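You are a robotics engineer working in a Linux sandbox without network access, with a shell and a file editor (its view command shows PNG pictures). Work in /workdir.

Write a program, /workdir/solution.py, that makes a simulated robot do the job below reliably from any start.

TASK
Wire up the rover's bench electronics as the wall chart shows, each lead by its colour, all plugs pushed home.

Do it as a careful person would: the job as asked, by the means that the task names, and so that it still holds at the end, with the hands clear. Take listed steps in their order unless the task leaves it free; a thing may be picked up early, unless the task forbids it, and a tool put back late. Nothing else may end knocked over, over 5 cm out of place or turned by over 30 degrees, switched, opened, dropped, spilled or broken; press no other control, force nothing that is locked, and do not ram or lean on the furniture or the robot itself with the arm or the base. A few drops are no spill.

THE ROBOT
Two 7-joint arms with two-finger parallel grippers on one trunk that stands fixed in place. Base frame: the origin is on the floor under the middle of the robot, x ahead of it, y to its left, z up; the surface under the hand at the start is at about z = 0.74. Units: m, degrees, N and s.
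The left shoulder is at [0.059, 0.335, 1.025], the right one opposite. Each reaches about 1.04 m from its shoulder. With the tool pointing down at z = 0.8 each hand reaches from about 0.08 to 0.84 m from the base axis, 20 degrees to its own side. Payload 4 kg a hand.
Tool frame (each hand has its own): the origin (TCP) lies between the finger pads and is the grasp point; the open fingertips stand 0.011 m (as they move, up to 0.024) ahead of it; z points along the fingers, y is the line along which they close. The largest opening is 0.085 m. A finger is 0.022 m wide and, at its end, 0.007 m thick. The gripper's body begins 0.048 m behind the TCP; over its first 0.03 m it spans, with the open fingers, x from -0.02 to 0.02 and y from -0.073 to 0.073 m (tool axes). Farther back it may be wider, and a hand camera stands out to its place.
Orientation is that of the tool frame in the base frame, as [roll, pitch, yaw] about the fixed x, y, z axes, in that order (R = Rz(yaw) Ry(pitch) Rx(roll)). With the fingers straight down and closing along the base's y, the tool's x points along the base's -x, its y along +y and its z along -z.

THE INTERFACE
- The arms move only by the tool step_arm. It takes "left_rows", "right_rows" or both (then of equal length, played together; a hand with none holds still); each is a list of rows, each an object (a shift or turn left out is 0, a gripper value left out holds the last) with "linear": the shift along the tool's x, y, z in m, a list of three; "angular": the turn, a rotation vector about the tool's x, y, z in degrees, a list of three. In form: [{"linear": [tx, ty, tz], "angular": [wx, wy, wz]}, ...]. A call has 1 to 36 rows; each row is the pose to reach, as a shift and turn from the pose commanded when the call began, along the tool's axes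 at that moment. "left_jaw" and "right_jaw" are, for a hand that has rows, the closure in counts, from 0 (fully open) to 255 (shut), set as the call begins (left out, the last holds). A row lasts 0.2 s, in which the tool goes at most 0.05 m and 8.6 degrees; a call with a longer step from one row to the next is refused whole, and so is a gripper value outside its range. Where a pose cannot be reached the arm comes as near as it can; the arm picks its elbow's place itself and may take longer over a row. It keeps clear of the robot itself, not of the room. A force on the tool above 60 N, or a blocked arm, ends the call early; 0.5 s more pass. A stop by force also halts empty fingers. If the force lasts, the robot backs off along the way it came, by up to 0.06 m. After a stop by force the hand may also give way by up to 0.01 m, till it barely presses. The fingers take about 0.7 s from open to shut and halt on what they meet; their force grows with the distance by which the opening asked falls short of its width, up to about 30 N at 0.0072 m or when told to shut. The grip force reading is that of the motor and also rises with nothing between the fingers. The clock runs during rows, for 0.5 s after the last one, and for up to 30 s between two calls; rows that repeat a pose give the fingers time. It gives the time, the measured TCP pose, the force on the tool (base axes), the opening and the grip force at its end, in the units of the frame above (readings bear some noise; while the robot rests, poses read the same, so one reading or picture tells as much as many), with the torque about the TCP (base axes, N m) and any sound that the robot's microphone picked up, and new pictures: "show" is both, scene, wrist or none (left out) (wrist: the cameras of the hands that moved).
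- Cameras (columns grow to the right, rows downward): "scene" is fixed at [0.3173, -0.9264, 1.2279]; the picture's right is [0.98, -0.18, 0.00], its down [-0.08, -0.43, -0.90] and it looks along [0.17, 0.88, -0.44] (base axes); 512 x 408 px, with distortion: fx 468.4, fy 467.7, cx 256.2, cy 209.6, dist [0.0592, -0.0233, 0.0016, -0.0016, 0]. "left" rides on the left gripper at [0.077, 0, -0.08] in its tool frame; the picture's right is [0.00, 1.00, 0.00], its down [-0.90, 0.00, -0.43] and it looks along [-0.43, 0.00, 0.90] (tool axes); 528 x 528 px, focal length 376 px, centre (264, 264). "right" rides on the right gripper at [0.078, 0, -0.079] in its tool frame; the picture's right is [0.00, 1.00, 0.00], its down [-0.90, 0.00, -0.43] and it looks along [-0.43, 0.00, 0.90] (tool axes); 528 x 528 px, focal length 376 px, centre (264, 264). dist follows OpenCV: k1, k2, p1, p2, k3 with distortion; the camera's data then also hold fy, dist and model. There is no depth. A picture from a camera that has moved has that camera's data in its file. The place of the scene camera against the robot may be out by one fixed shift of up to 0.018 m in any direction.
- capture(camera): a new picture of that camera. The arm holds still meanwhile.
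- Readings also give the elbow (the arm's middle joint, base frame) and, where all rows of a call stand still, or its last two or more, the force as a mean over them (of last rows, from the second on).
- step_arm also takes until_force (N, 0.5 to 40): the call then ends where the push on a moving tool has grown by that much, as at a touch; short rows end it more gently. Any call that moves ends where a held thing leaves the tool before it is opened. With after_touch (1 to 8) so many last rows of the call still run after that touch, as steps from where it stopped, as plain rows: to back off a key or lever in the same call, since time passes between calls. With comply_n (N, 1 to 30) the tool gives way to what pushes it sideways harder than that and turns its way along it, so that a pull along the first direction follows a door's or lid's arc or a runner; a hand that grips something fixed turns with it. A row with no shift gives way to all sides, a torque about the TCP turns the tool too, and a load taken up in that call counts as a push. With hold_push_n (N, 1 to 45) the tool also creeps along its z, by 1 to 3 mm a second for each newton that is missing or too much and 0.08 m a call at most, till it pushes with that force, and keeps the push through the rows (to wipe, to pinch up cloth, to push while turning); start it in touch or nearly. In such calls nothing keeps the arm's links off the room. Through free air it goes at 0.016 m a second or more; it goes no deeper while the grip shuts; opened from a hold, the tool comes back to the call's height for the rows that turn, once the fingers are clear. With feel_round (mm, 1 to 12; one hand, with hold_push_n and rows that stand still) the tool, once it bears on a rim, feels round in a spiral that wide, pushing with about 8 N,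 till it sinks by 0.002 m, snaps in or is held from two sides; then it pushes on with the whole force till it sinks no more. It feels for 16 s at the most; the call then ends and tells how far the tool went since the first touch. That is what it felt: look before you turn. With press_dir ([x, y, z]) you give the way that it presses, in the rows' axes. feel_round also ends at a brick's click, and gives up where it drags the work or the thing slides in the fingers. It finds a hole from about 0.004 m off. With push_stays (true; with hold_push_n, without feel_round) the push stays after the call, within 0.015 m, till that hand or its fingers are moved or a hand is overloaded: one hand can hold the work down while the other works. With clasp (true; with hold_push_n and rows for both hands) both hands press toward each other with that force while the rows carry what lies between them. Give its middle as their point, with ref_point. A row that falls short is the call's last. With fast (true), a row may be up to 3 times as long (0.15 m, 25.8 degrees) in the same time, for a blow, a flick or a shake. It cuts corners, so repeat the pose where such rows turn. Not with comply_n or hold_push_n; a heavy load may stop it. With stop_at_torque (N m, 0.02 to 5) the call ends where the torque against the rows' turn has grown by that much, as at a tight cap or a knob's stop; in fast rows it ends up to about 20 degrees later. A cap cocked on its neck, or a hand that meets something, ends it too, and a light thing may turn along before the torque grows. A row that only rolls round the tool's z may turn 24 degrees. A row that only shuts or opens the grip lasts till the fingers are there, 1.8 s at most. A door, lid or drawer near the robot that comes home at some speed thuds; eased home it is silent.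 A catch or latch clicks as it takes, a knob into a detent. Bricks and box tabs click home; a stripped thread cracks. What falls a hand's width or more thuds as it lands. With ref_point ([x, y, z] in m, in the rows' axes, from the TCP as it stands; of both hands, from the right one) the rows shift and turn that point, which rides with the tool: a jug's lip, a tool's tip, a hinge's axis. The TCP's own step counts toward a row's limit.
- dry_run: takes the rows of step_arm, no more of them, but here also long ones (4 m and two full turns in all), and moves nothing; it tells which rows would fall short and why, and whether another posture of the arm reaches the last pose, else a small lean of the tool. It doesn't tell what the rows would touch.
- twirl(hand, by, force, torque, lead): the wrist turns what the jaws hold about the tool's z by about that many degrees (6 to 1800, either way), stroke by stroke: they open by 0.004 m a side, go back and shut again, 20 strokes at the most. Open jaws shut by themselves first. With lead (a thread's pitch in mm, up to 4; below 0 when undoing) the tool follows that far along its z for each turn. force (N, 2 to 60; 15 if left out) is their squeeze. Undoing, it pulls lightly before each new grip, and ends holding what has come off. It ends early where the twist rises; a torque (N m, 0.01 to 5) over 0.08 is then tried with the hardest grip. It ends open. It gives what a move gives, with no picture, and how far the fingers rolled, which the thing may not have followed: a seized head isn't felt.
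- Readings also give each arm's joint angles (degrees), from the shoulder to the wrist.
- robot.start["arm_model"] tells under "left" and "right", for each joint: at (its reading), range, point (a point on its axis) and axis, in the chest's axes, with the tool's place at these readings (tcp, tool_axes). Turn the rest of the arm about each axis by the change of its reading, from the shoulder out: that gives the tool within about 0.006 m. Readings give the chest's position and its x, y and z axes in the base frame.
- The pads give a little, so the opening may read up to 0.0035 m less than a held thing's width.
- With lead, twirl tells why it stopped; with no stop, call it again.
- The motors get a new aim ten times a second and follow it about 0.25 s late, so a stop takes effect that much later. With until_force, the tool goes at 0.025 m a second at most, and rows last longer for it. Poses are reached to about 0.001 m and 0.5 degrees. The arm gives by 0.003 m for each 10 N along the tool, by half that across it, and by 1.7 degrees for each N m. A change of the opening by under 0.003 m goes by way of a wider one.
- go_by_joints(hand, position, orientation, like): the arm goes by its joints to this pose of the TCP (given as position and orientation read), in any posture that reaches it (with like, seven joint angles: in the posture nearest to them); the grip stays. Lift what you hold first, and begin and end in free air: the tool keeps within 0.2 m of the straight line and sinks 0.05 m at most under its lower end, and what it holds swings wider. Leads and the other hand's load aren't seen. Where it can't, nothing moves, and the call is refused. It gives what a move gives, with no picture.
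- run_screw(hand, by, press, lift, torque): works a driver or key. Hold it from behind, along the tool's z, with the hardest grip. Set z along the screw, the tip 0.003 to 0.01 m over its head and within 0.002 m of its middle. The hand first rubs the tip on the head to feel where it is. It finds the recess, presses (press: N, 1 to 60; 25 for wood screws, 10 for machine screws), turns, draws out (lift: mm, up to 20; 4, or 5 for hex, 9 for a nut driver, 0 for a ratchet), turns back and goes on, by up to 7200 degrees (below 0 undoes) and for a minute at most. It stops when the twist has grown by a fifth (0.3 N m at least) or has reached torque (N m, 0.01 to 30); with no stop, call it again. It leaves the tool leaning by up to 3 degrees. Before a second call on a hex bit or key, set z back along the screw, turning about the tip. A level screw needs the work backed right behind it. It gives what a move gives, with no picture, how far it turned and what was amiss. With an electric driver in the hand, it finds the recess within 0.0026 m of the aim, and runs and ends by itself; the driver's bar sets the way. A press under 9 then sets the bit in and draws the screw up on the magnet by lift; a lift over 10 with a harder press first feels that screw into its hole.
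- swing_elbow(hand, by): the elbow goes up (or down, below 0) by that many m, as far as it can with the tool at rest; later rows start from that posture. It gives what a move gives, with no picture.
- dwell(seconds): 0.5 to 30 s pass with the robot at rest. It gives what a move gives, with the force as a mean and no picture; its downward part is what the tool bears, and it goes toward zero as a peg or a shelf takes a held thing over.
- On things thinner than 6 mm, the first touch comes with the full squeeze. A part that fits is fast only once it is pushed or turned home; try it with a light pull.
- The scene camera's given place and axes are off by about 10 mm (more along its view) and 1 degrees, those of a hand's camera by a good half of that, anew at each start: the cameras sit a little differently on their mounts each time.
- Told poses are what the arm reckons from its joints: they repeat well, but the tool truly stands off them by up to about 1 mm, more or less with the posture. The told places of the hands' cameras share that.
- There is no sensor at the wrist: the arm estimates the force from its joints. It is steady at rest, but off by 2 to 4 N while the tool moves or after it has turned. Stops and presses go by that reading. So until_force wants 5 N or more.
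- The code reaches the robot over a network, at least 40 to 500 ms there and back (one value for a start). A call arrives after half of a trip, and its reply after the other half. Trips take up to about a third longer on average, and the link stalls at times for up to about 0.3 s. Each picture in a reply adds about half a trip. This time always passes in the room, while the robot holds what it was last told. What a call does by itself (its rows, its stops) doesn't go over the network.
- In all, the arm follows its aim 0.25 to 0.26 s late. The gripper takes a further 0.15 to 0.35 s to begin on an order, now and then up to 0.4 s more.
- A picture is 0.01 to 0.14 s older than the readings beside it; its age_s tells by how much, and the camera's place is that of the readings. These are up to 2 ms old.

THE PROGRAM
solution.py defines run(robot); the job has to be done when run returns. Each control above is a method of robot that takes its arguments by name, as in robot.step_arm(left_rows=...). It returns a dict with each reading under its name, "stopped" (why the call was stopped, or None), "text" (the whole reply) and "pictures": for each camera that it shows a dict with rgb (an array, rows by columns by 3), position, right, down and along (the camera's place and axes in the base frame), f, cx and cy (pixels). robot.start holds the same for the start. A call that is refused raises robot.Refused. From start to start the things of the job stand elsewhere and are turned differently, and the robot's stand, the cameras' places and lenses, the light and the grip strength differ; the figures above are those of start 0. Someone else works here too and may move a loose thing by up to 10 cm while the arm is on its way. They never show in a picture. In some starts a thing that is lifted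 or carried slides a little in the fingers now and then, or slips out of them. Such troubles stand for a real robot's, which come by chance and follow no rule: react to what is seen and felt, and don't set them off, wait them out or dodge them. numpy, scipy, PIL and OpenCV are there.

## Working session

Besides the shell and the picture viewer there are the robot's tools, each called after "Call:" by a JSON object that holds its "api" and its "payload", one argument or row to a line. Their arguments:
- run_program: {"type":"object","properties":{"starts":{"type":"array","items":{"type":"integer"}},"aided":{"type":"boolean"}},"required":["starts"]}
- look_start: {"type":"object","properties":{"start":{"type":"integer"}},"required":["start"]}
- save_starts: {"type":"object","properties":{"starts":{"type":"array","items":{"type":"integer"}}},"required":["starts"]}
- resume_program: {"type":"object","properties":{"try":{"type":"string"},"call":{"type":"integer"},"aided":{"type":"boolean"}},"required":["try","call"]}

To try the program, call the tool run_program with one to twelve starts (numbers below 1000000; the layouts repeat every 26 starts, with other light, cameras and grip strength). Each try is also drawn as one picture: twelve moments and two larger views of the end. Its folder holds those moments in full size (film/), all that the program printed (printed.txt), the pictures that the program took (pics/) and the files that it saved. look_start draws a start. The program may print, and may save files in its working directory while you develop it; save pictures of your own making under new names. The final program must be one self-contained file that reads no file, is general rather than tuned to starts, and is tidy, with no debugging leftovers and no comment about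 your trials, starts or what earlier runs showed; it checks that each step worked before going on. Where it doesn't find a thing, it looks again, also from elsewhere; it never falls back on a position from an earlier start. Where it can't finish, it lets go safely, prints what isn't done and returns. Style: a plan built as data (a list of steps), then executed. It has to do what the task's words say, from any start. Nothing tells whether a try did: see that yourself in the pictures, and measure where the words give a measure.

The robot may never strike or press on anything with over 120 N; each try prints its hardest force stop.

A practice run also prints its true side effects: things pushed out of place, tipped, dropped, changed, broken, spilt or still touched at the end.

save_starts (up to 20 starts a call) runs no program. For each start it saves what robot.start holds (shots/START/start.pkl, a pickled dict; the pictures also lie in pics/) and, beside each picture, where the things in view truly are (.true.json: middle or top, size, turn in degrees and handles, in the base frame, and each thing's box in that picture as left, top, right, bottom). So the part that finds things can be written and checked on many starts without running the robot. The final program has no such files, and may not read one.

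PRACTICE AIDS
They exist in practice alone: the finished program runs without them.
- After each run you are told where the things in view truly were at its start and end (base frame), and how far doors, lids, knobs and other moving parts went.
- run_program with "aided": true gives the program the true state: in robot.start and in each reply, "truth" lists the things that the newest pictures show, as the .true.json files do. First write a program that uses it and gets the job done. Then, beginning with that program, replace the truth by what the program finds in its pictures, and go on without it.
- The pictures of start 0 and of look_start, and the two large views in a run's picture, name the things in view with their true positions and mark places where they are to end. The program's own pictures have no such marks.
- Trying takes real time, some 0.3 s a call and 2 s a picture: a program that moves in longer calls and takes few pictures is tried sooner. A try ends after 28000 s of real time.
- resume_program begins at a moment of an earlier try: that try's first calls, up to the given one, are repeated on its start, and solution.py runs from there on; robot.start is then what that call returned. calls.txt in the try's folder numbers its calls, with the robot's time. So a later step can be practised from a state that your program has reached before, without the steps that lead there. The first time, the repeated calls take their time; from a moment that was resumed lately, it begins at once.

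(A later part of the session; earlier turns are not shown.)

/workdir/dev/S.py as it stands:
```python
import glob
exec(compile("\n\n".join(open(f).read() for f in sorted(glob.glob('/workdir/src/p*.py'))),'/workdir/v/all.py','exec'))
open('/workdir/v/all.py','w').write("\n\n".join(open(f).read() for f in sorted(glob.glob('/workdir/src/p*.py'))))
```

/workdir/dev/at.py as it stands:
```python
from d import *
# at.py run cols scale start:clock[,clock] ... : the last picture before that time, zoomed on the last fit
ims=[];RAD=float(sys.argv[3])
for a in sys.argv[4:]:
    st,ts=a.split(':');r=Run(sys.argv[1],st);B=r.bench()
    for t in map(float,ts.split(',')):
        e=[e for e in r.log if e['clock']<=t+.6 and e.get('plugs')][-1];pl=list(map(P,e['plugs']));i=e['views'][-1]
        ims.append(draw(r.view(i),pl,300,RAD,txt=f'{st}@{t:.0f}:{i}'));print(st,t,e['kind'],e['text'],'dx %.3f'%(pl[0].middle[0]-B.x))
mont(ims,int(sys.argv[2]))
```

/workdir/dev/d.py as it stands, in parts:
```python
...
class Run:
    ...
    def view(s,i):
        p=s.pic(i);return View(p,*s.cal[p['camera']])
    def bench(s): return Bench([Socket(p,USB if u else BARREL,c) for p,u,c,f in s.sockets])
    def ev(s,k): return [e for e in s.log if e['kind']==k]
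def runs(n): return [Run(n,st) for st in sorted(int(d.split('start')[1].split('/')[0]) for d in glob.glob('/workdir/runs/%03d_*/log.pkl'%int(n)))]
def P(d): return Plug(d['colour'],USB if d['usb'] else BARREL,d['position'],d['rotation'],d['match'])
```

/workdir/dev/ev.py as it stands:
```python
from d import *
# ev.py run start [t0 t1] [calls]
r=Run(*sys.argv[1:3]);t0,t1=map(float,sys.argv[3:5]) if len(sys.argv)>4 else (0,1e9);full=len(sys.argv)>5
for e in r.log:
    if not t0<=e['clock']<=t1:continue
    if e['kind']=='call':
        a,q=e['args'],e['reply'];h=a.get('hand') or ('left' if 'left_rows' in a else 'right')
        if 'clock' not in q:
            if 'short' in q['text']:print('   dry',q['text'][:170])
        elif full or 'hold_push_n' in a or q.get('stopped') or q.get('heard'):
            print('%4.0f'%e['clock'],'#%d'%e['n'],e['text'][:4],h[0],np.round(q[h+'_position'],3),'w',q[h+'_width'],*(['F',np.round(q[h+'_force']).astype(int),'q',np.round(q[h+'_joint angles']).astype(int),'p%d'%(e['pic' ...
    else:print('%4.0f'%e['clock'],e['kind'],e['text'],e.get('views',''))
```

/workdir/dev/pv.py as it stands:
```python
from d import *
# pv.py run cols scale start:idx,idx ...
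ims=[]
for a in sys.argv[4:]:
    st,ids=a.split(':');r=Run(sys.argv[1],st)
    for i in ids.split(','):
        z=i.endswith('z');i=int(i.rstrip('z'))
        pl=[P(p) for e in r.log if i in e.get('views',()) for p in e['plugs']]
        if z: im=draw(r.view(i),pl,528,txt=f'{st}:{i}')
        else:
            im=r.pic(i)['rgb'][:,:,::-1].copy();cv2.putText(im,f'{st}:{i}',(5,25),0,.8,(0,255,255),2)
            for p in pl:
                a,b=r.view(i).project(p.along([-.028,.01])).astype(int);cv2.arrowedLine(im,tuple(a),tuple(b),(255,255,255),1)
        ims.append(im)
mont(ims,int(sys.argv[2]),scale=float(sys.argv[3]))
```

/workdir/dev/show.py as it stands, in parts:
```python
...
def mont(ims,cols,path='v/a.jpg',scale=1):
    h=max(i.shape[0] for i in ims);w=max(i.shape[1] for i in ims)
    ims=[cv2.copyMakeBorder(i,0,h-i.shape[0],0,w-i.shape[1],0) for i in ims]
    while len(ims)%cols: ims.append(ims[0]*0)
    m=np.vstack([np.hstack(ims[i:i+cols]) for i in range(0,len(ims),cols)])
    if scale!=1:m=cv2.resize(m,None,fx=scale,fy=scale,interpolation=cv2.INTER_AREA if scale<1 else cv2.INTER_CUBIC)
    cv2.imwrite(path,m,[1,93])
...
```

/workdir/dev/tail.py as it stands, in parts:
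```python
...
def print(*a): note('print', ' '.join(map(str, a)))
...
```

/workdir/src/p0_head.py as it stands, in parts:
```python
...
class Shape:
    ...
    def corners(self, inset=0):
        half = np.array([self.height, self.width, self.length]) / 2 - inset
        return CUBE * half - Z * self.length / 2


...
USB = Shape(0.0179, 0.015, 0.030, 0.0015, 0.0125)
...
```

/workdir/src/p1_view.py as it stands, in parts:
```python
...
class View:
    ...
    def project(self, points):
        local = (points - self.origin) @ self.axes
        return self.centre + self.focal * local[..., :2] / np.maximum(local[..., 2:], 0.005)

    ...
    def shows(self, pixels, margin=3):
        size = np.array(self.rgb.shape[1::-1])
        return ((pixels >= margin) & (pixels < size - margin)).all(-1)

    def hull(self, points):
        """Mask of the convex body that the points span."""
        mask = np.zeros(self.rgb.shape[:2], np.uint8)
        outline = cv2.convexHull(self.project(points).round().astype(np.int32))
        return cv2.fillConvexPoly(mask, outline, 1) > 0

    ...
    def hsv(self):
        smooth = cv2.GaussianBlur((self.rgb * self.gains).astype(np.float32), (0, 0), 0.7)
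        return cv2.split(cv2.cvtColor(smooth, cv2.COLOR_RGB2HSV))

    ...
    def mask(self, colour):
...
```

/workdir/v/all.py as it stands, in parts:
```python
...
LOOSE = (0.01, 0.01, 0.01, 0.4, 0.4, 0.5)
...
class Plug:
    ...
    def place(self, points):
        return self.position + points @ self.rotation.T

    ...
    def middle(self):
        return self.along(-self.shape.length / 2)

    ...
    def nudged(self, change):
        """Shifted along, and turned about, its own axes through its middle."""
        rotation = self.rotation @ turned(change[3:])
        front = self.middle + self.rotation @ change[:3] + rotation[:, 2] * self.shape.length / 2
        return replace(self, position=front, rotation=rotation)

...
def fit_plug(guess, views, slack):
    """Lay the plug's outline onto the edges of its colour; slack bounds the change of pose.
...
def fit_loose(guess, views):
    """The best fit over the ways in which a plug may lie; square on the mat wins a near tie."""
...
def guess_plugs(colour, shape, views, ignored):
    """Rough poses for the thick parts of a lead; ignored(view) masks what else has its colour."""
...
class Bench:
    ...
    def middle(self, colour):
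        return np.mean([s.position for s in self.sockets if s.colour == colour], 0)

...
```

Call:
{"api": "run_program", "payload": {
  "starts": [156,60,97,100,208,112]
}}

```text
start 156: the program ran to its end; ended at 781 s after 292 calls; force stops 0; side effects: none; picture: runs/022_start156/film.png
truly, at the start (base frame, m): purple patch lead middle [0.32, 0.251, 0.742]; purple plug middle [0.414, 0.316, 0.748], turned 104.0 degrees; purple plug middle [0.434, 0.238, 0.748], turned 104.0 degrees; orange patch lead middle [0.341, 0.085, 0.743]; orange plug middle [0.423, 0.164, 0.748], turned 114.0 degrees; orange plug middle [0.455, 0.091, 0.748], turned 114.0 degrees; red patch lead middle [0.367, -0.079, 0.744]; red plug middle [0.441, 0.007, 0.748], turned 120.0 degrees; red plug middle [0.481, -0.062, 0.748], turned 118.0 degrees; yellow patch lead middle [0.414, -0.153, 0.743]; yellow plug middle [0.518, -0.107, 0.748], turned 94.0 degrees; yellow plug middle [0.523, -0.187, 0.748], turned 93.0 degrees; blue patch lead middle [0.38, -0.36, 0.744]; blue plug middle [0.452, -0.269, 0.747], turned 121.0 degrees; blue plug middle [0.493, -0.337, 0.747], turned 121.0 degrees; green patch lead middle [0.381, -0.435, 0.744]
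truly, at the end (base frame, m): purple patch lead middle [0.667, 0.268, 0.889]; purple plug middle [0.633, 0.223, 0.792], turned 20.0 degrees; purple plug middle [0.633, 0.315, 0.796], turned -69.0 degrees; orange patch lead middle [0.646, 0.048, 0.881]; orange plug middle [0.634, -0.075, 0.791], turned 0.0 degrees; orange plug middle [0.633, 0.167, 0.792], turned -89.0 degrees; red patch lead middle [0.662, 0.021, 0.896]; red plug middle [0.633, -0.023, 0.792], turned 1.0 degrees; red plug middle [0.633, 0.07, 0.801], turned -90.0 degrees; yellow patch lead middle [0.639, -0.172, 0.897]; yellow plug middle [0.634, -0.208, 0.791], turned -110.0 degrees; yellow plug middle [0.633, -0.127, 0.792], turned -180.0 degrees; blue patch lead middle [0.64, -0.342, 0.899]; blue plug middle [0.633, -0.396, 0.799], turned -90.0 degrees; blue plug middle [0.634, -0.26, 0.789], turned -90.0 degrees; green patch lead middle [0.625, -0.398, 0.898]
All plugs are home.

start 60: the program ran to its end; ended at 775 s after 298 calls; force stops 0; side effects: none; picture: runs/022_start60/film.png
truly, at the start (base frame, m): purple patch lead middle [0.495, 0.351, 0.743]; purple plug middle [0.609, 0.359, 0.748], turned 74.0 degrees; purple plug middle [0.586, 0.282, 0.748], turned 74.0 degrees; orange patch lead middle [0.432, 0.054, 0.744]; orange plug middle [0.519, 0.113, 0.748], turned 97.0 degrees; orange plug middle [0.554, 0.037, 0.748], turned 98.0 degrees; red patch lead middle [0.491, 0.036, 0.743]; red plug middle [0.604, 0.033, 0.748], turned 65.0 degrees; red plug middle [0.575, -0.043, 0.748], turned 71.0 degrees; yellow patch lead middle [0.493, -0.208, 0.743]; yellow plug middle [0.57, -0.123, 0.748], turned 117.0 degrees; yellow plug middle [0.607,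 -0.195, 0.748], turned 117.0 degrees; blue patch lead middle [0.464, -0.354, 0.743]; blue plug middle [0.555, -0.282, 0.747], turned 108.0 degrees; blue plug middle [0.579, -0.359, 0.748], turned 108.0 degrees; green patch lead middle [0.481, -0.411, 0.744]
truly, at the end (base frame, m): purple patch lead middle [0.739, 0.268, 0.9]; purple plug middle [0.733, 0.223, 0.792], turned -50.0 degrees; purple plug middle [0.734, 0.315, 0.795], turned -159.0 degrees; orange patch lead middle [0.74, 0.041, 0.881]; orange plug middle [0.733, -0.075, 0.791], turned -112.0 degrees; orange plug middle [0.733, 0.167, 0.792], turned -70.0 degrees; red patch lead middle [0.747, 0.022, 0.902]; red plug middle [0.734, -0.023, 0.791], turned -91.0 degrees; red plug middle [0.733, 0.07, 0.801], turned -158.0 degrees; yellow patch lead middle [0.737, -0.175, 0.898]; yellow plug middle [0.734, -0.208, 0.791], turned -21.0 degrees; yellow plug middle [0.734, -0.127, 0.791], turned -132.0 degrees; blue patch lead middle [0.739, -0.311, 0.899]; blue plug middle [0.734, -0.396, 0.799], turned -90.0 degrees; blue plug middle [0.733, -0.26, 0.79], turned -90.0 degrees; green patch lead middle [0.753, -0.37, 0.894]
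All plugs are home.

start 97: the program ran to its end; ended at 770 s after 318 calls; force stops 0; side effects: none; picture: runs/022_start97/film.png
truly, at the start (base frame, m): purple patch lead middle [0.447, 0.301, 0.743]; purple plug middle [0.555, 0.338, 0.748], turned 88.0 degrees; purple plug middle [0.552, 0.258, 0.748], turned 88.0 degrees; orange patch lead middle [0.422, 0.074, 0.742]; orange plug middle [0.5, 0.158, 0.748], turned 116.0 degrees; orange plug middle [0.536, 0.086, 0.748], turned 116.0 degrees; red patch lead middle [0.474, -0.082, 0.744]; red plug middle [0.546, 0.008, 0.748], turned 121.0 degrees; red plug middle [0.586, -0.061, 0.748], turned 120.0 degrees; yellow patch lead middle [0.503, -0.142, 0.744]; yellow plug middle [0.616, -0.124, 0.748], turned 78.0 degrees; yellow plug middle [0.599, -0.202, 0.748], turned 78.0 degrees; blue patch lead middle [0.421, -0.203, 0.744]; blue plug middle [0.534, -0.161, 0.748], turned 94.0 degrees; blue plug middle [0.526, -0.238, 0.747], turned 93.0 degrees; green patch lead middle [0.463, -0.435, 0.743]
truly, at the end (base frame, m): purple patch lead middle [0.755, 0.264, 0.897]; purple plug middle [0.734, 0.224, 0.791], turned -40.0 degrees; purple plug middle [0.733, 0.315, 0.795], turned -70.0 degrees; orange patch lead middle [0.747, 0.043, 0.88]; orange plug middle [0.734, -0.075, 0.791], turned -89.0 degrees; orange plug middle [0.734, 0.167, 0.791], turned -70.0 degrees; red patch lead middle [0.767, 0.028, 0.891]; red plug middle [0.734, -0.023, 0.791], turned -1.0 degrees; red plug middle [0.733, 0.07, 0.801], turned -90.0 degrees; yellow patch lead middle [0.732, -0.156, 0.897]; yellow plug middle [0.734, -0.208, 0.791], turned -70.0 degrees; yellow plug middle [0.733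, -0.127, 0.792], turned -160.0 degrees; blue patch lead middle [0.708, -0.322, 0.795]; blue plug middle [0.734, -0.26, 0.79], turned -90.0 degrees; blue plug middle [0.734, -0.396, 0.799], turned -90.0 degrees; green patch lead middle [0.748, -0.39, 0.899]
All plugs are home.

start 100: the program ran to its end; ended at 971 s after 350 calls; force stops 0; side effects: none; picture: runs/022_start100/film.png
truly, at the start (base frame, m): purple patch lead middle [0.516, 0.271, 0.743]; purple plug middle [0.612, 0.332, 0.748], turned 103.0 degrees; purple plug middle [0.629, 0.254, 0.748], turned 103.0 degrees; orange patch lead middle [0.401, 0.151, 0.741]; orange plug middle [0.499, 0.209, 0.748], turned 101.0 degrees; orange plug middle [0.514, 0.131, 0.748], turned 101.0 degrees; red patch lead middle [0.491, 0.062, 0.743]; red plug middle [0.588, 0.122, 0.748], turned 101.0 degrees; red plug middle [0.604, 0.043, 0.748], turned 101.0 degrees; yellow patch lead middle [0.472, -0.099, 0.744]; yellow plug middle [0.548, -0.013, 0.748], turned 118.0 degrees; yellow plug middle [0.585, -0.084, 0.748], turned 117.0 degrees; blue patch lead middle [0.477, -0.169, 0.744]; blue plug middle [0.593, -0.163, 0.748], turned 74.0 degrees; blue plug middle [0.569, -0.239, 0.747], turned 72.0 degrees; green patch lead middle [0.46, -0.382, 0.743]
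truly, at the end (base frame, m): purple patch lead middle [0.763, 0.362, 0.893]; purple plug middle [0.734, 0.323, 0.791], turned -20.0 degrees; purple plug middle [0.734, 0.415, 0.795], turned -49.0 degrees; orange patch lead middle [0.739, 0.143, 0.882]; orange plug middle [0.733, 0.025, 0.792], turned -89.0 degrees; orange plug middle [0.733, 0.267, 0.791], turned -69.0 degrees; red patch lead middle [0.757, 0.124, 0.898]; red plug middle [0.733, 0.077, 0.791], turned 0.0 degrees; red plug middle [0.734, 0.17, 0.8], turned -69.0 degrees; yellow patch lead middle [0.755, -0.081, 0.894]; yellow plug middle [0.733, -0.107, 0.792], turned -41.0 degrees; yellow plug middle [0.734, -0.027, 0.791], turned -90.0 degrees; blue patch lead middle [0.751, -0.192, 0.816]; blue plug middle [0.734, -0.296, 0.799], turned -90.0 degrees; blue plug middle [0.734, -0.16, 0.79], turned -91.0 degrees; green patch lead middle [0.747, -0.291, 0.899]
All plugs are home.

start 208: the program ran to its end; ended at 806 s after 318 calls; force stops 0; side effects: none; picture: runs/022_start208/film.png
truly, at the start (base frame, m): purple patch lead middle [0.32, 0.251, 0.742]; purple plug middle [0.414, 0.316, 0.748], turned 104.0 degrees; purple plug middle [0.434, 0.238, 0.748], turned 104.0 degrees; orange patch lead middle [0.341, 0.085, 0.743]; orange plug middle [0.423, 0.164, 0.748], turned 114.0 degrees; orange plug middle [0.455, 0.091, 0.748], turned 114.0 degrees; red patch lead middle [0.367, -0.079, 0.744]; red plug middle [0.441, 0.007, 0.748], turned 120.0 degrees; red plug middle [0.481, -0.062, 0.748], turned 118.0 degrees; yellow patch lead middle [0.414, -0.153, 0.743]; yellow plug middle [0.518, -0.107, 0.748], turned 94.0 degrees; yellow plug middle [0.523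, -0.187, 0.748], turned 93.0 degrees; blue patch lead middle [0.38, -0.36, 0.744]; blue plug middle [0.452, -0.269, 0.747], turned 121.0 degrees; blue plug middle [0.493, -0.337, 0.747], turned 121.0 degrees; green patch lead middle [0.381, -0.435, 0.744]
truly, at the end (base frame, m): purple patch lead middle [0.635, 0.223, 0.869]; purple plug middle [0.634, 0.223, 0.791], turned -36.0 degrees; purple plug middle [0.633, 0.315, 0.796], turned -71.0 degrees; orange patch lead middle [0.645, 0.048, 0.881]; orange plug middle [0.634, -0.075, 0.791], turned 0.0 degrees; orange plug middle [0.633, 0.167, 0.792], turned -91.0 degrees; red patch lead middle [0.662, 0.02, 0.897]; red plug middle [0.634, -0.023, 0.791], turned -2.0 degrees; red plug middle [0.633, 0.07, 0.801], turned -89.0 degrees; yellow patch lead middle [0.64, -0.171, 0.897]; yellow plug middle [0.634, -0.208, 0.791], turned -90.0 degrees; yellow plug middle [0.634, -0.127, 0.791], turned -180.0 degrees; blue patch lead middle [0.633, -0.344, 0.899]; blue plug middle [0.634, -0.396, 0.799], turned -90.0 degrees; blue plug middle [0.634, -0.26, 0.79], turned -90.0 degrees; green patch lead middle [0.634, -0.369, 0.897]
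All plugs are home.

start 112: the program ran to its end; ended at 698 s after 293 calls; force stops 0; side effects: none; picture: runs/022_start112/film.png
truly, at the start (base frame, m): purple patch lead middle [0.495, 0.351, 0.743]; purple plug middle [0.609, 0.359, 0.748], turned 74.0 degrees; purple plug middle [0.586, 0.282, 0.748], turned 74.0 degrees; orange patch lead middle [0.432, 0.054, 0.744]; orange plug middle [0.519, 0.113, 0.748], turned 97.0 degrees; orange plug middle [0.554, 0.037, 0.748], turned 98.0 degrees; red patch lead middle [0.491, 0.036, 0.743]; red plug middle [0.604, 0.033, 0.748], turned 65.0 degrees; red plug middle [0.575, -0.043, 0.748], turned 71.0 degrees; yellow patch lead middle [0.493, -0.208, 0.743]; yellow plug middle [0.57, -0.123, 0.748], turned 117.0 degrees; yellow plug middle [0.607, -0.195, 0.748], turned 117.0 degrees; blue patch lead middle [0.464, -0.354, 0.743]; blue plug middle [0.555, -0.282, 0.747], turned 108.0 degrees; blue plug middle [0.579, -0.359, 0.748], turned 108.0 degrees; green patch lead middle [0.481, -0.411, 0.744]
truly, at the end (base frame, m): purple patch lead middle [0.739, 0.267, 0.9]; purple plug middle [0.733, 0.223, 0.792], turned -49.0 degrees; purple plug middle [0.734, 0.315, 0.795], turned -159.0 degrees; orange patch lead middle [0.742, 0.041, 0.881]; orange plug middle [0.734, -0.075, 0.791], turned -90.0 degrees; orange plug middle [0.733, 0.167, 0.792], turned -71.0 degrees; red patch lead middle [0.752, 0.021, 0.901]; red plug middle [0.734, -0.023, 0.791], turned -91.0 degrees; red plug middle [0.733, 0.07, 0.8], turned -159.0 degrees; yellow patch lead middle [0.736, -0.174, 0.898]; yellow plug middle [0.734, -0.208, 0.791], turned -21.0 degrees; yellow plug middle [0.734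, -0.126, 0.791], turned -131.0 degrees; blue patch lead middle [0.742, -0.311, 0.899]; blue plug middle [0.734, -0.396, 0.799], turned -90.0 degrees; blue plug middle [0.734, -0.26, 0.789], turned -90.0 degrees; green patch lead middle [0.753, -0.37, 0.894]
All plugs are home.
```

```bash
cd /workdir && ./py -W ignore dev/t32.py 22; cat > dev/t41.py <<'E'
from d import *
# t41.py run start:colours ... : one view for each 'found' of those colours
ims=[];n=int(sys.argv[2])
for a in sys.argv[3:]:
    st,cs=a.split(':');r=Run(sys.argv[1],st);B=r.bench();row=[]
    E=[e for e in r.log if e['kind']=='found' and e['text'][0] in cs]
    c=np.mean([P(p).middle for p in E[0]['plugs']+E[1]['plugs']],0)
    for k,e in enumerate(E):
        if k in (1,3):continue
        # top-down mosaic
        xs=np.linspace(B.x+.05,B.x-.33,260);ys=np.linspace(c[1]+.19,c[1]-.19,260);G=np.stack([*np.meshgrid(xs,ys,indexing='ij'),np.full((260,260),.745)],-1)
        im=np.zeros((260,260,3),np.uint8)
        for i in e['views'][::-1]:
            v=r.view(i);px=v.project(G).astype(np.float32);w=cv2.remap(v.rgb[:,:,::-1],px[...,0],px[...,1],1);ok=v.shows(px)&((w.max(2)>60)|(im.max(2)==0));im[ok]=w[ok]
        cv2.putText(im,'%s@%.0f %s'%(st,e['clock'],e['text'][0]),(3,14),0,.5,(0,255,255),1);row.append(im)
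    row=row[:n];ims+=row+[row[0]*0]*(n-len(row))
mont(ims,n if n<8 else n//2)
E
./py dev/t41.py 22 6 156:bg 60:bg 97:ryb 100:by
```

```text
== 60 775 | b lay  | y OK OK  | p OK OK  | o OK OK  | r OK OK  | g OK lay OK  | b OK lay OK  | - All plugs are home.@775 
== 97 770 | r lay  | p OK OK  | o OK OK  | b OK WIDTH@364 BLOCK@382 REGRIP18@402 pop@402 OK OK  | y OK OK  | r OK OK  | g OK OK  | - All plugs are home.@770 
== 100 971 | b lay  | y OK OK  | p OK OK  | r OK OK  | o OK OK  | b OK lay BLOCK@613 BLOCK@636 REGRIP18@662 pop@662 OK NOGRIP@693 NOGRIP@699 REGRIP18@711 pop@711 OK NOGRIP@744 NOGRIP@750  | g OK OK  | b OK  | - All plugs are home.@971 
== 112 698 | b lay  | y OK OK  | p OK OK  | o OK OK  | r OK OK  | g OK lay OK  | b OK lay OK  | - All plugs are home.@698 
== 156 781 | g lay  | p OK OK  | r OK OK  | y OK OK  | o OK OK  | b OK lay OK  | g OK lay OK  | - All plugs are home.@781 
== 208 806 | g lay  | p NOHOME@213 lay OK OK  | r OK OK  | y OK OK  | o OK OK  | b OK lay OK  | g OK lay OK  | - All plugs are home.@806 
```

View /workdir/v/a.jpg

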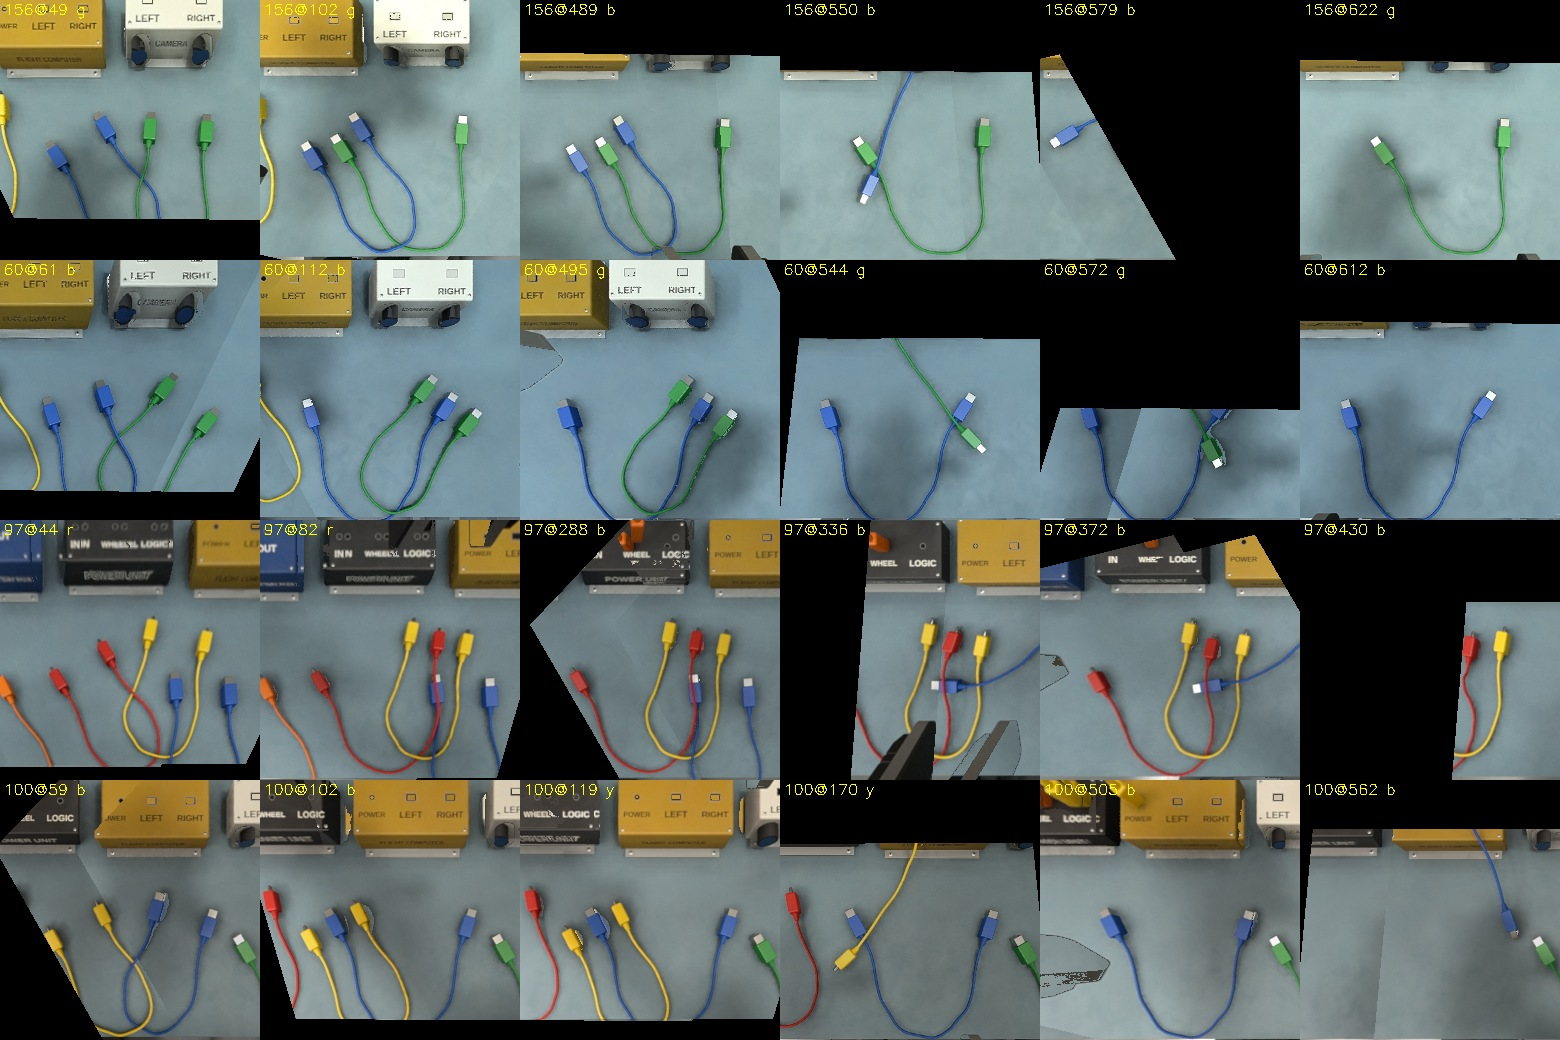

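```bash
cd /workdir && ./py dev/ev.py 22 100 500 760 | grep -v held | cut -c1-175; echo; ./py dev/ev.py 22 208 110 260 | cut -c1-175;  ./py dev/at.py 22 6 0.07 100:562,598,612,635,693,744 208:150,165,190,235
```

```text
 505 found blue [ 0.57  -0.047  0.748] yaw 27 dip 0 roll -0 m 0.98; blue [ 0.566 -0.238  0.748] yaw -18 dip -0 roll -0 m 0.96 [88, 89]
 505 move right blue [ 0.57  -0.047  0.748] yaw 27 dip 0 roll -0 m 0.98 -> Socket [ 0.735 -0.296  0.785] slant 30 yaw 0 spin 1 open 0.032 flip 0 back 0.005 by swing_to 
 530 hover blue [ 0.571 -0.048  0.748] yaw 27 dip 0 roll 0 m 0.94 cable False [91]
 562 found blue [ 0.578 -0.244  0.753] yaw -162 dip 12 roll 90 m 0.98 [94, 95]
 562 move right blue [ 0.578 -0.244  0.753] yaw -162 dip 12 roll 90 m 0.98 -> Plug [ 0.463 -0.422  0.753] slant 0 yaw 0 spin 0 open 0.032 flip 0 back 0.005 by swing_to 
 579 hover blue [ 0.578 -0.244  0.752] yaw -162 dip 14 roll 90 m 0.96 cable False [97]
 595 laid blue [ 0.474 -0.413  0.753] yaw -140 dip -0 roll -55 m 0.98 
 602 found blue [ 0.537 -0.361  0.748] yaw -130 dip -0 roll -0 m 0.95 [98, 99]
 602 move right blue [ 0.537 -0.361  0.748] yaw -130 dip -0 roll -0 m 0.95 -> Plug [ 0.535 -0.203  0.753] slant -20 yaw 0 spin 0 open 0.024 flip 0 back 0.018 by follow 
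 608 hover blue [ 0.537 -0.361  0.748] yaw -130 dip -0 roll -0 m 0.95 cable True [101]
 608 #225 step r [ 0.541 -0.358  0.778] w 0.0239  the force on the tool changed by as muc 
 612 #226 step r [ 0.541 -0.358  0.778] w 0.0239  the force on the tool changed by as muc 
 613 print plug in the other blue end: something is in the way beside the blue plug 
 624 found blue [ 0.539 -0.363  0.747] yaw -130 dip -0 roll -0 m 0.93 [102, 103]
 624 move right blue [ 0.539 -0.363  0.747] yaw -130 dip -0 roll -0 m 0.93 -> Plug [ 0.535 -0.203  0.753] slant 0 yaw 0 spin 0 open 0.024 flip 0 back 0.032 by follow 
 631 hover blue [ 0.539 -0.362  0.747] yaw -131 dip -0 roll 0 m 0.93 cable True [105]
 631 #236 step r [ 0.558 -0.341  0.779] w 0.0239  the force on the tool changed by as muc 
 634 #237 step r [ 0.557 -0.341  0.778] w 0.0239  the force on the tool changed by as muc 
 636 print plug in the other blue end: something is in the way beside the blue plug 
 641 move right blue [ 0.735 -0.296  0.8  ] yaw -180 dip 90 roll 0 m 0.00 -> Socket [ 0.735 -0.296  0.785] slant 20 yaw 0 spin -1 open 0.032 flip 0 back 0.005 by swing_to 
 662 regrip blue 0.0181 
 662 #246 step r [ 0.463 -0.296  0.966] w 0.0181  pop
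 693 found blue [ 0.501 -0.29   0.747] yaw -157 dip 0 roll -0 m 0.89 [108, 109]
 693 print plug in the other blue end: no blue plug can be gripped where it lies 
 699 found blue [ 0.501 -0.291  0.748] yaw -156 dip -0 roll 0 m 0.96 [110, 111]
 699 print plug in the other blue end: no blue plug can be gripped where it lies 
 699 move right blue [ 0.735 -0.296  0.8  ] yaw -180 dip 90 roll 0 m 0.00 -> Socket [ 0.735 -0.296  0.785] slant 20 yaw 0 spin -1 open 0.032 flip 0 back 0.005 by swing_to 
 711 regrip blue 0.0181 
 711 #264 step r [ 0.463 -0.295  0.965] w 0.0181  pop
 744 found blue [ 0.512 -0.285  0.748] yaw -152 dip 0 roll 0 m 0.90 [114, 115]
 744 print plug in the other blue end: no blue plug can be gripped where it lies 
 750 found blue [ 0.512 -0.285  0.748] yaw -152 dip 0 roll -0 m 0.86 [116, 117]
 750 print plug in the other blue end: no blue plug can be gripped where it lies 
 756 found green [ 0.571 -0.365  0.747] yaw 30 dip -0 roll 0 m 0.96; green [ 0.53  -0.295  0.748] yaw 30 dip -0 roll 0 m 0.96 [118, 119]
 756 move right green [ 0.571 -0.365  0.747] yaw 30 dip -0 roll 0 m 0.96 -> Socket [ 0.735 -0.212  0.776] slant 12 yaw 0 spin -1 open 0.032 flip 0 back 0.005 by swing_to 

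 116 found purple [0.434 0.238 0.748] yaw 14 dip 0 roll 0 m 0.98; purple [0.415 0.316 0.748] yaw -166 dip -0 roll -0 m 0.82 [40, 41]
 116 move left purple [0.415 0.316 0.748] yaw -166 dip -0 roll -0 m 0.82 -> Socket [0.633 0.316 0.781] slant 20 yaw 20 spin -1 open 0.032 flip 0 back 0.005 by swing_to 
 137 hover purple [0.415 0.316 0.748] yaw -166 dip 0 roll 0 m 0.78 cable False [43]
 145 held shift [ 0.5 -0.1  0. ] turn [0.  1.  0.1] m 0.68 [44]
 147 held shift [ 0.3 -0.1  0.1] turn [0.  0.2 0.1] m 0.77 [45]
 148 #59 step l [0.615 0.308 0.816] w 0.0161  it sank and bears again, or is held fro  [0.0002, -0.001, -0.0028]
 156 held shift [ 0.4  0.1 -0.1] turn [ 0.  -0.2  0. ] m 0.72 [46]
 157 #63 step l [0.614 0.306 0.81 ] w 0.0161  it sank and bears again, or is held fro  [-0.0003, -0.0024, -0.0078]
 174 #65 step l [0.609 0.304 0.806] w 0.0161   [-0.0043, -0.0021, -0.0045] SHORT
 192 #67 step l [0.612 0.307 0.809] w 0.0161   [0.0, 0.0023, 0.0001]
 213 print plug in one purple end: the purple plug did not go home 
 222 laid purple [0.415 0.316 0.748] yaw -166 dip 0 roll 0 m 0.78 
 227 found purple [0.455 0.194 0.748] yaw -18 dip 0 roll -0 m 0.97; purple [0.394 0.335 0.752] yaw 89 dip -8 roll 37 m 0.82 [47, 48]
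 227 move left purple [0.455 0.194 0.748] yaw -18 dip 0 roll -0 m 0.97 -> Socket [0.633 0.316 0.781] slant 20 yaw 20 spin -1 open 0.032 flip 0 back 0.005 by swing_to 
 241 hover purple [0.455 0.196 0.748] yaw -18 dip 0 roll -0 m 0.89 cable False [50]
 254 held shift [ 0.9  0.1 -0.2] turn [0.  0.6 0.2] m 0.73 [51]
 256 held shift [ 0.6  0.1 -0.2] turn [ 0.  -0.4  0.1] m 0.77 [52]
 257 #88 step l [0.615 0.308 0.802] w 0.0161  it sank and bears again, or is held fro snap [-0.0007, -0.0001, -0.0071]
100 562.0 found blue [ 0.578 -0.244  0.753] yaw -162 dip 12 roll 90 m 0.98 dx -0.157
100 598.0 hover blue [ 0.578 -0.244  0.752] yaw -162 dip 14 roll 90 m 0.96 cable False dx -0.156
100 612.0 hover blue [ 0.537 -0.361  0.748] yaw -130 dip -0 roll -0 m 0.95 cable True dx -0.197
100 635.0 hover blue [ 0.539 -0.362  0.747] yaw -131 dip -0 roll 0 m 0.93 cable True dx -0.195
100 693.0 found blue [ 0.501 -0.29   0.747] yaw -157 dip 0 roll -0 m 0.89 dx -0.233
100 744.0 found blue [ 0.512 -0.285  0.748] yaw -152 dip 0 roll 0 m 0.90 dx -0.222
208 150.0 held shift [ 0.3 -0.1  0.1] turn [0.  0.2 0.1] m 0.77 dx -0.001
208 165.0 held shift [ 0.4  0.1 -0.1] turn [ 0.  -0.2  0. ] m 0.72 dx 0.000
208 190.0 held shift [ 0.4  0.1 -0.1] turn [ 0.  -0.2  0. ] m 0.72 dx 0.000
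208 235.0 found purple [0.455 0.194 0.748] yaw -18 dip 0 roll -0 m 0.97; purple [0.394 0.335 0.752] yaw 89 dip -8 roll 37 m 0.82 dx -0.179
```

View /workdir/v/a.jpg

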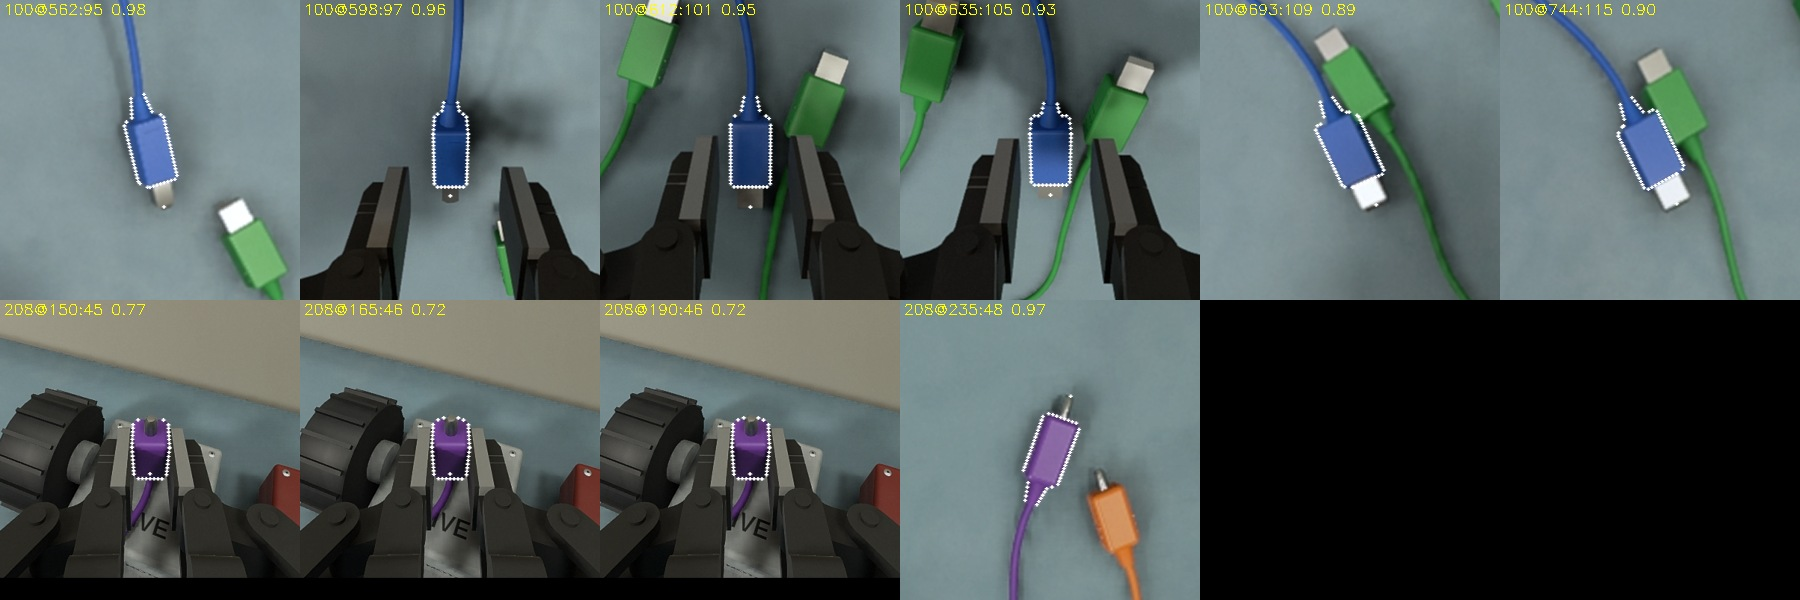

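```bash
cd /workdir && cat > dev/t42.py <<'E'
from d import *
from multiprocessing import Pool
def one(a):
    r=Run(*a);out=[]
    for e in r.ev('found'):
        V=[r.view(i) for i in e['views']]
        for p in map(P,e['plugs']):
            f=fit_plug(p.nudged(np.r_[0,0,0,np.pi*X]),V,LOOSE)
            out.append((f.match-p.match,a,round(e['clock']),p.colour,round(p.match,2),round(f.match,2)))
    return out
if __name__=='__main__':
    A=[(int(n),int(d.split('start')[1].split('/')[0])) for n in sys.argv[1].split(',') for d in glob.glob('/workdir/runs/%03d_*/log.pkl'%int(n))]
    o=sorted(sum(Pool(4).map(one,[a for a in A if a!=(21,156)]),[]),reverse=True);print(len(o),np.percentile([x[0] for x in o],[1,10,50,90,99]).round(2))
    for x in o[:12]:print('%.2f'%x[0],*x[1:])
E
./py -W ignore dev/t42.py 19,20,21,22; ./py dev/ev.py 21 87 440 800 | grep -v held | cut -c1-160
```

```text
738 [-0.25 -0.23 -0.18 -0.13 -0.03]
0.16 (22, 208) 116 purple 0.82 0.98
0.14 (19, 71) 539 red 0.59 0.72
0.09 (21, 182) 552 blue 0.69 0.78
0.06 (19, 71) 406 red 0.7 0.76
0.03 (21, 87) 533 blue 0.79 0.82
0.00 (20, 79) 405 blue 0.83 0.84
-0.03 (21, 182) 557 blue 0.74 0.71
-0.03 (22, 208) 227 purple 0.82 0.79
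-0.03 (21, 87) 489 blue 0.81 0.78
-0.04 (19, 64) 499 blue 0.83 0.8
-0.07 (20, 81) 593 green 0.84 0.77
-0.07 (22, 97) 336 blue 0.74 0.67
 443 hover blue [ 0.476 -0.197  0.747] yaw -3 dip 0 roll 0 m 0.93 cable False [77]
 489 found blue [ 0.512 -0.142  0.749] yaw 145 dip -1 roll 90 m 0.81 [80, 81]
 489 move left blue [ 0.512 -0.142  0.749] yaw 145 dip -1 roll 90 m 0.81 -> Plug [ 0.412 -0.033  0.753] slant 0 yaw 0 spin 0 open 0.032 flip 0 back 0.005 by fol
 506 hover blue [ 0.511 -0.141  0.749] yaw 145 dip 1 roll 90 m 0.85 cable False [83]
 521 laid blue [ 0.424 -0.043  0.753] yaw 140 dip -0 roll 55 m 0.81 
 533 found blue [ 0.635 -0.376  0.761] yaw -49 dip 30 roll -81 m 0.79 [84, 85]
 533 print plug in the other blue end: no blue plug can be gripped where it lies 
 541 found blue [ 0.488 -0.748  0.754] yaw 76 dip 20 roll 18 m 0.76 [86, 87]
 541 move right blue [ 0.488 -0.748  0.754] yaw 76 dip 20 roll 18 m 0.76 -> Socket [ 0.684 -0.296  0.786] slant 20 yaw 0 spin -1 open 0.032 flip 0 back 0.005 by
 560 print plug in the other blue end: the blue plug is not where it was 
 563 move right blue [ 0.684 -0.16   0.791] yaw 180 dip 90 roll 0 m 0.00 -> Socket [ 0.684 -0.16   0.776] slant 20 yaw 0 spin 1 open 0.032 flip 0 back 0.005 by 
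 574 regrip blue 0.0179 
 574 #206 step r [ 0.413 -0.158  0.959] w 0.0179  pop
 605 found blue [ 0.408 -0.23   0.752] yaw 175 dip 5 roll 90 m 0.94 [91, 92]
 605 move right blue [ 0.408 -0.23   0.752] yaw 175 dip 5 roll 90 m 0.94 -> Plug [ 0.412 -0.287  0.753] slant 0 yaw 0 spin 0 open 0.032 flip 0 back 0.005 by swi
 630 hover blue [ 0.409 -0.231  0.751] yaw 176 dip 8 roll 90 m 0.95 cable True [94]
 647 laid blue [ 0.424 -0.277  0.753] yaw -140 dip -0 roll -55 m 0.94 
 654 found blue [ 0.428 -0.248  0.75 ] yaw -166 dip -1 roll -90 m 0.97 [95, 96]
 654 move right blue [ 0.428 -0.248  0.75 ] yaw -166 dip -1 roll -90 m 0.97 -> Plug [ 0.385 -0.134  0.753] slant 0 yaw 0 spin 0 open 0.032 flip 180 back 0.005 b
 666 hover blue [ 0.429 -0.249  0.752] yaw -166 dip 1 roll 90 m 0.90 cable True [98]
 683 laid blue [ 0.4   -0.139  0.753] yaw 160 dip -0 roll 55 m 0.97 
 710 found blue [ 0.418 -0.15   0.751] yaw 163 dip 1 roll -45 m 0.89 [99, 100]
 710 move right blue [ 0.418 -0.15   0.751] yaw 163 dip 1 roll -45 m 0.89 -> Socket [ 0.684 -0.296  0.786] slant 20 yaw 0 spin -1 open 0.032 flip 0 back 0.005 b
 726 hover blue [ 0.418 -0.148  0.754] yaw 163 dip 1 roll -40 m 0.89 cable False [102]
 732 print plug in the other blue end: the blue plug is not properly between the fingers 
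 742 found blue [ 0.451 -0.143  0.749] yaw 151 dip -5 roll -7 m 0.97 [103, 104]
 742 move right blue [ 0.451 -0.143  0.749] yaw 151 dip -5 roll -7 m 0.97 -> Socket [ 0.684 -0.296  0.786] slant 20 yaw 0 spin -1 open 0.032 flip 0 back 0.005 b
 750 hover blue [ 0.451 -0.143  0.748] yaw 152 dip -0 roll 0 m 0.94 cable False [106]
 780 found green [ 0.525 -0.281  0.747] yaw -26 dip -0 roll -0 m 0.96; green [ 0.493 -0.356  0.748] yaw -26 dip -0 roll -0 m 0.95 [109, 110]
 780 move right green [ 0.525 -0.281  0.747] yaw -26 dip -0 roll -0 m 0.96 -> Socket [ 0.684 -0.364  0.786] slant 12 yaw 0 spin 1 open 0.032 flip 0 back 0.005 b
```

```bash
cd /workdir && ./py dev/pv.py 21 4 0.6 87:84,85,86,87
```

```text
(no output)
```

View /workdir/v/a.jpg

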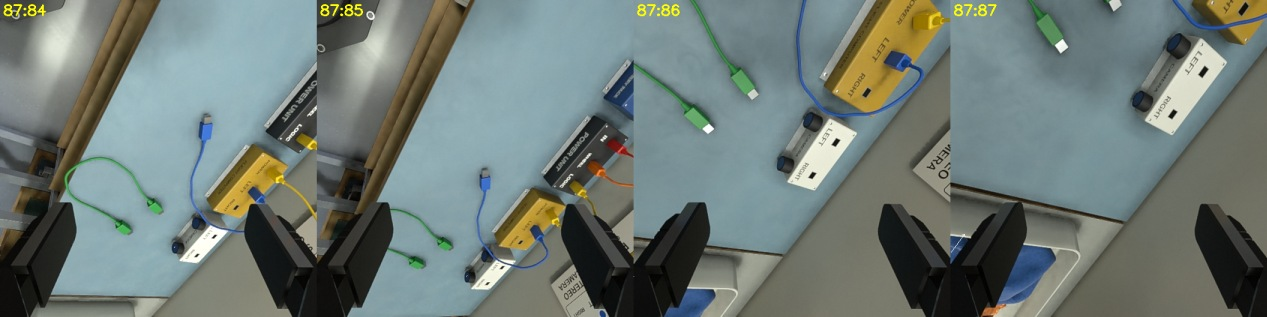

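```bash
cd /workdir && cat > dev/t43.py <<'E'
from d import *
o=[]
for n in (19,20,21,22):
  for r in runs(n):
    B=r.bench()
    for e in r.ev('found'):
        for p in map(P,e['plugs']):
            if p.colour!='blue':continue
            vs=[]
            for i in e['views'][-2:]:
                v=r.view(i);m=v.hull(p.place(p.shape.corners()))&v.mask('blue')
                if m.sum()>20:vs.append(np.percentile(v.hsv[2][m],[10,50,90]))
            if vs:o.append((np.mean(vs,0)[1].round(),np.mean(vs,0).round().tolist(),n,r.st,round(e['clock']),round(p.match,2),(p.middle-[B.x,B.y,0]).round(3).tolist()))
for x in sorted(o)[:9]:print(*x[1:])
ys=[P(p).middle[1]-r.bench().y for n in (19,20,22) for r in runs(n) for e in r.ev('found') for p in e['plugs']];print(min(ys),max(ys),[s.position[1]-B.y for s in B.sockets][::11])
r=Run(21,87);B=r.bench();V=[r.view(84),r.view(85)]
for s in B.sockets[:9]:s.filled=True
for g in guess_plugs('blue',USB,V,partial(B.lookalikes,'blue')):
    f=fit_loose(g,V);print(g.middle.round(3),round(g.match,2),round(g.yaw),f.middle.round(3),round(f.match,2),round(f.yaw),round(f.dip),round(f.roll))
E
./py -W ignore dev/t43.py
```

```text
[42.0, 53.0, 57.0] 20 79 405 0.83 [-0.047, -0.317, 0.761]
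[42.0, 55.0, 60.0] 21 87 533 0.79 [-0.05, -0.401, 0.761]
[43.0, 56.0, 61.0] 19 64 499 0.83 [-0.042, -0.403, 0.757]
[58.0, 86.0, 109.0] 21 87 541 0.76 [-0.196, -0.773, 0.754]
[85.0, 108.0, 116.0] 20 156 683 0.87 [-0.276, -0.159, 0.757]
[99.0, 121.0, 131.0] 21 87 710 0.89 [-0.266, -0.175, 0.751]
[116.0, 126.0, 134.0] 20 79 416 0.97 [-0.24, -0.085, 0.752]
[88.0, 133.0, 145.0] 20 80 450 0.95 [-0.247, -0.424, 0.748]
[77.0, 134.0, 145.0] 20 156 809 0.93 [-0.267, -0.29, 0.751]
-0.4565048361016324 0.5271909128515844 [np.float64(0.38969229433357877), np.float64(-0.38969229433357877)]
[ 0.518 -0.105  0.748] 0.98 120 [ 0.518 -0.103  0.747] 0.78 123 0 0
[ 0.633 -0.373  0.763] 0.79 -50 [ 0.635 -0.376  0.761] 0.79 -49 30 -81
[ 0.645 -0.298  0.753] 0.69 -30 [ 0.64  -0.296  0.757] 0.78 -43 33 -52
```

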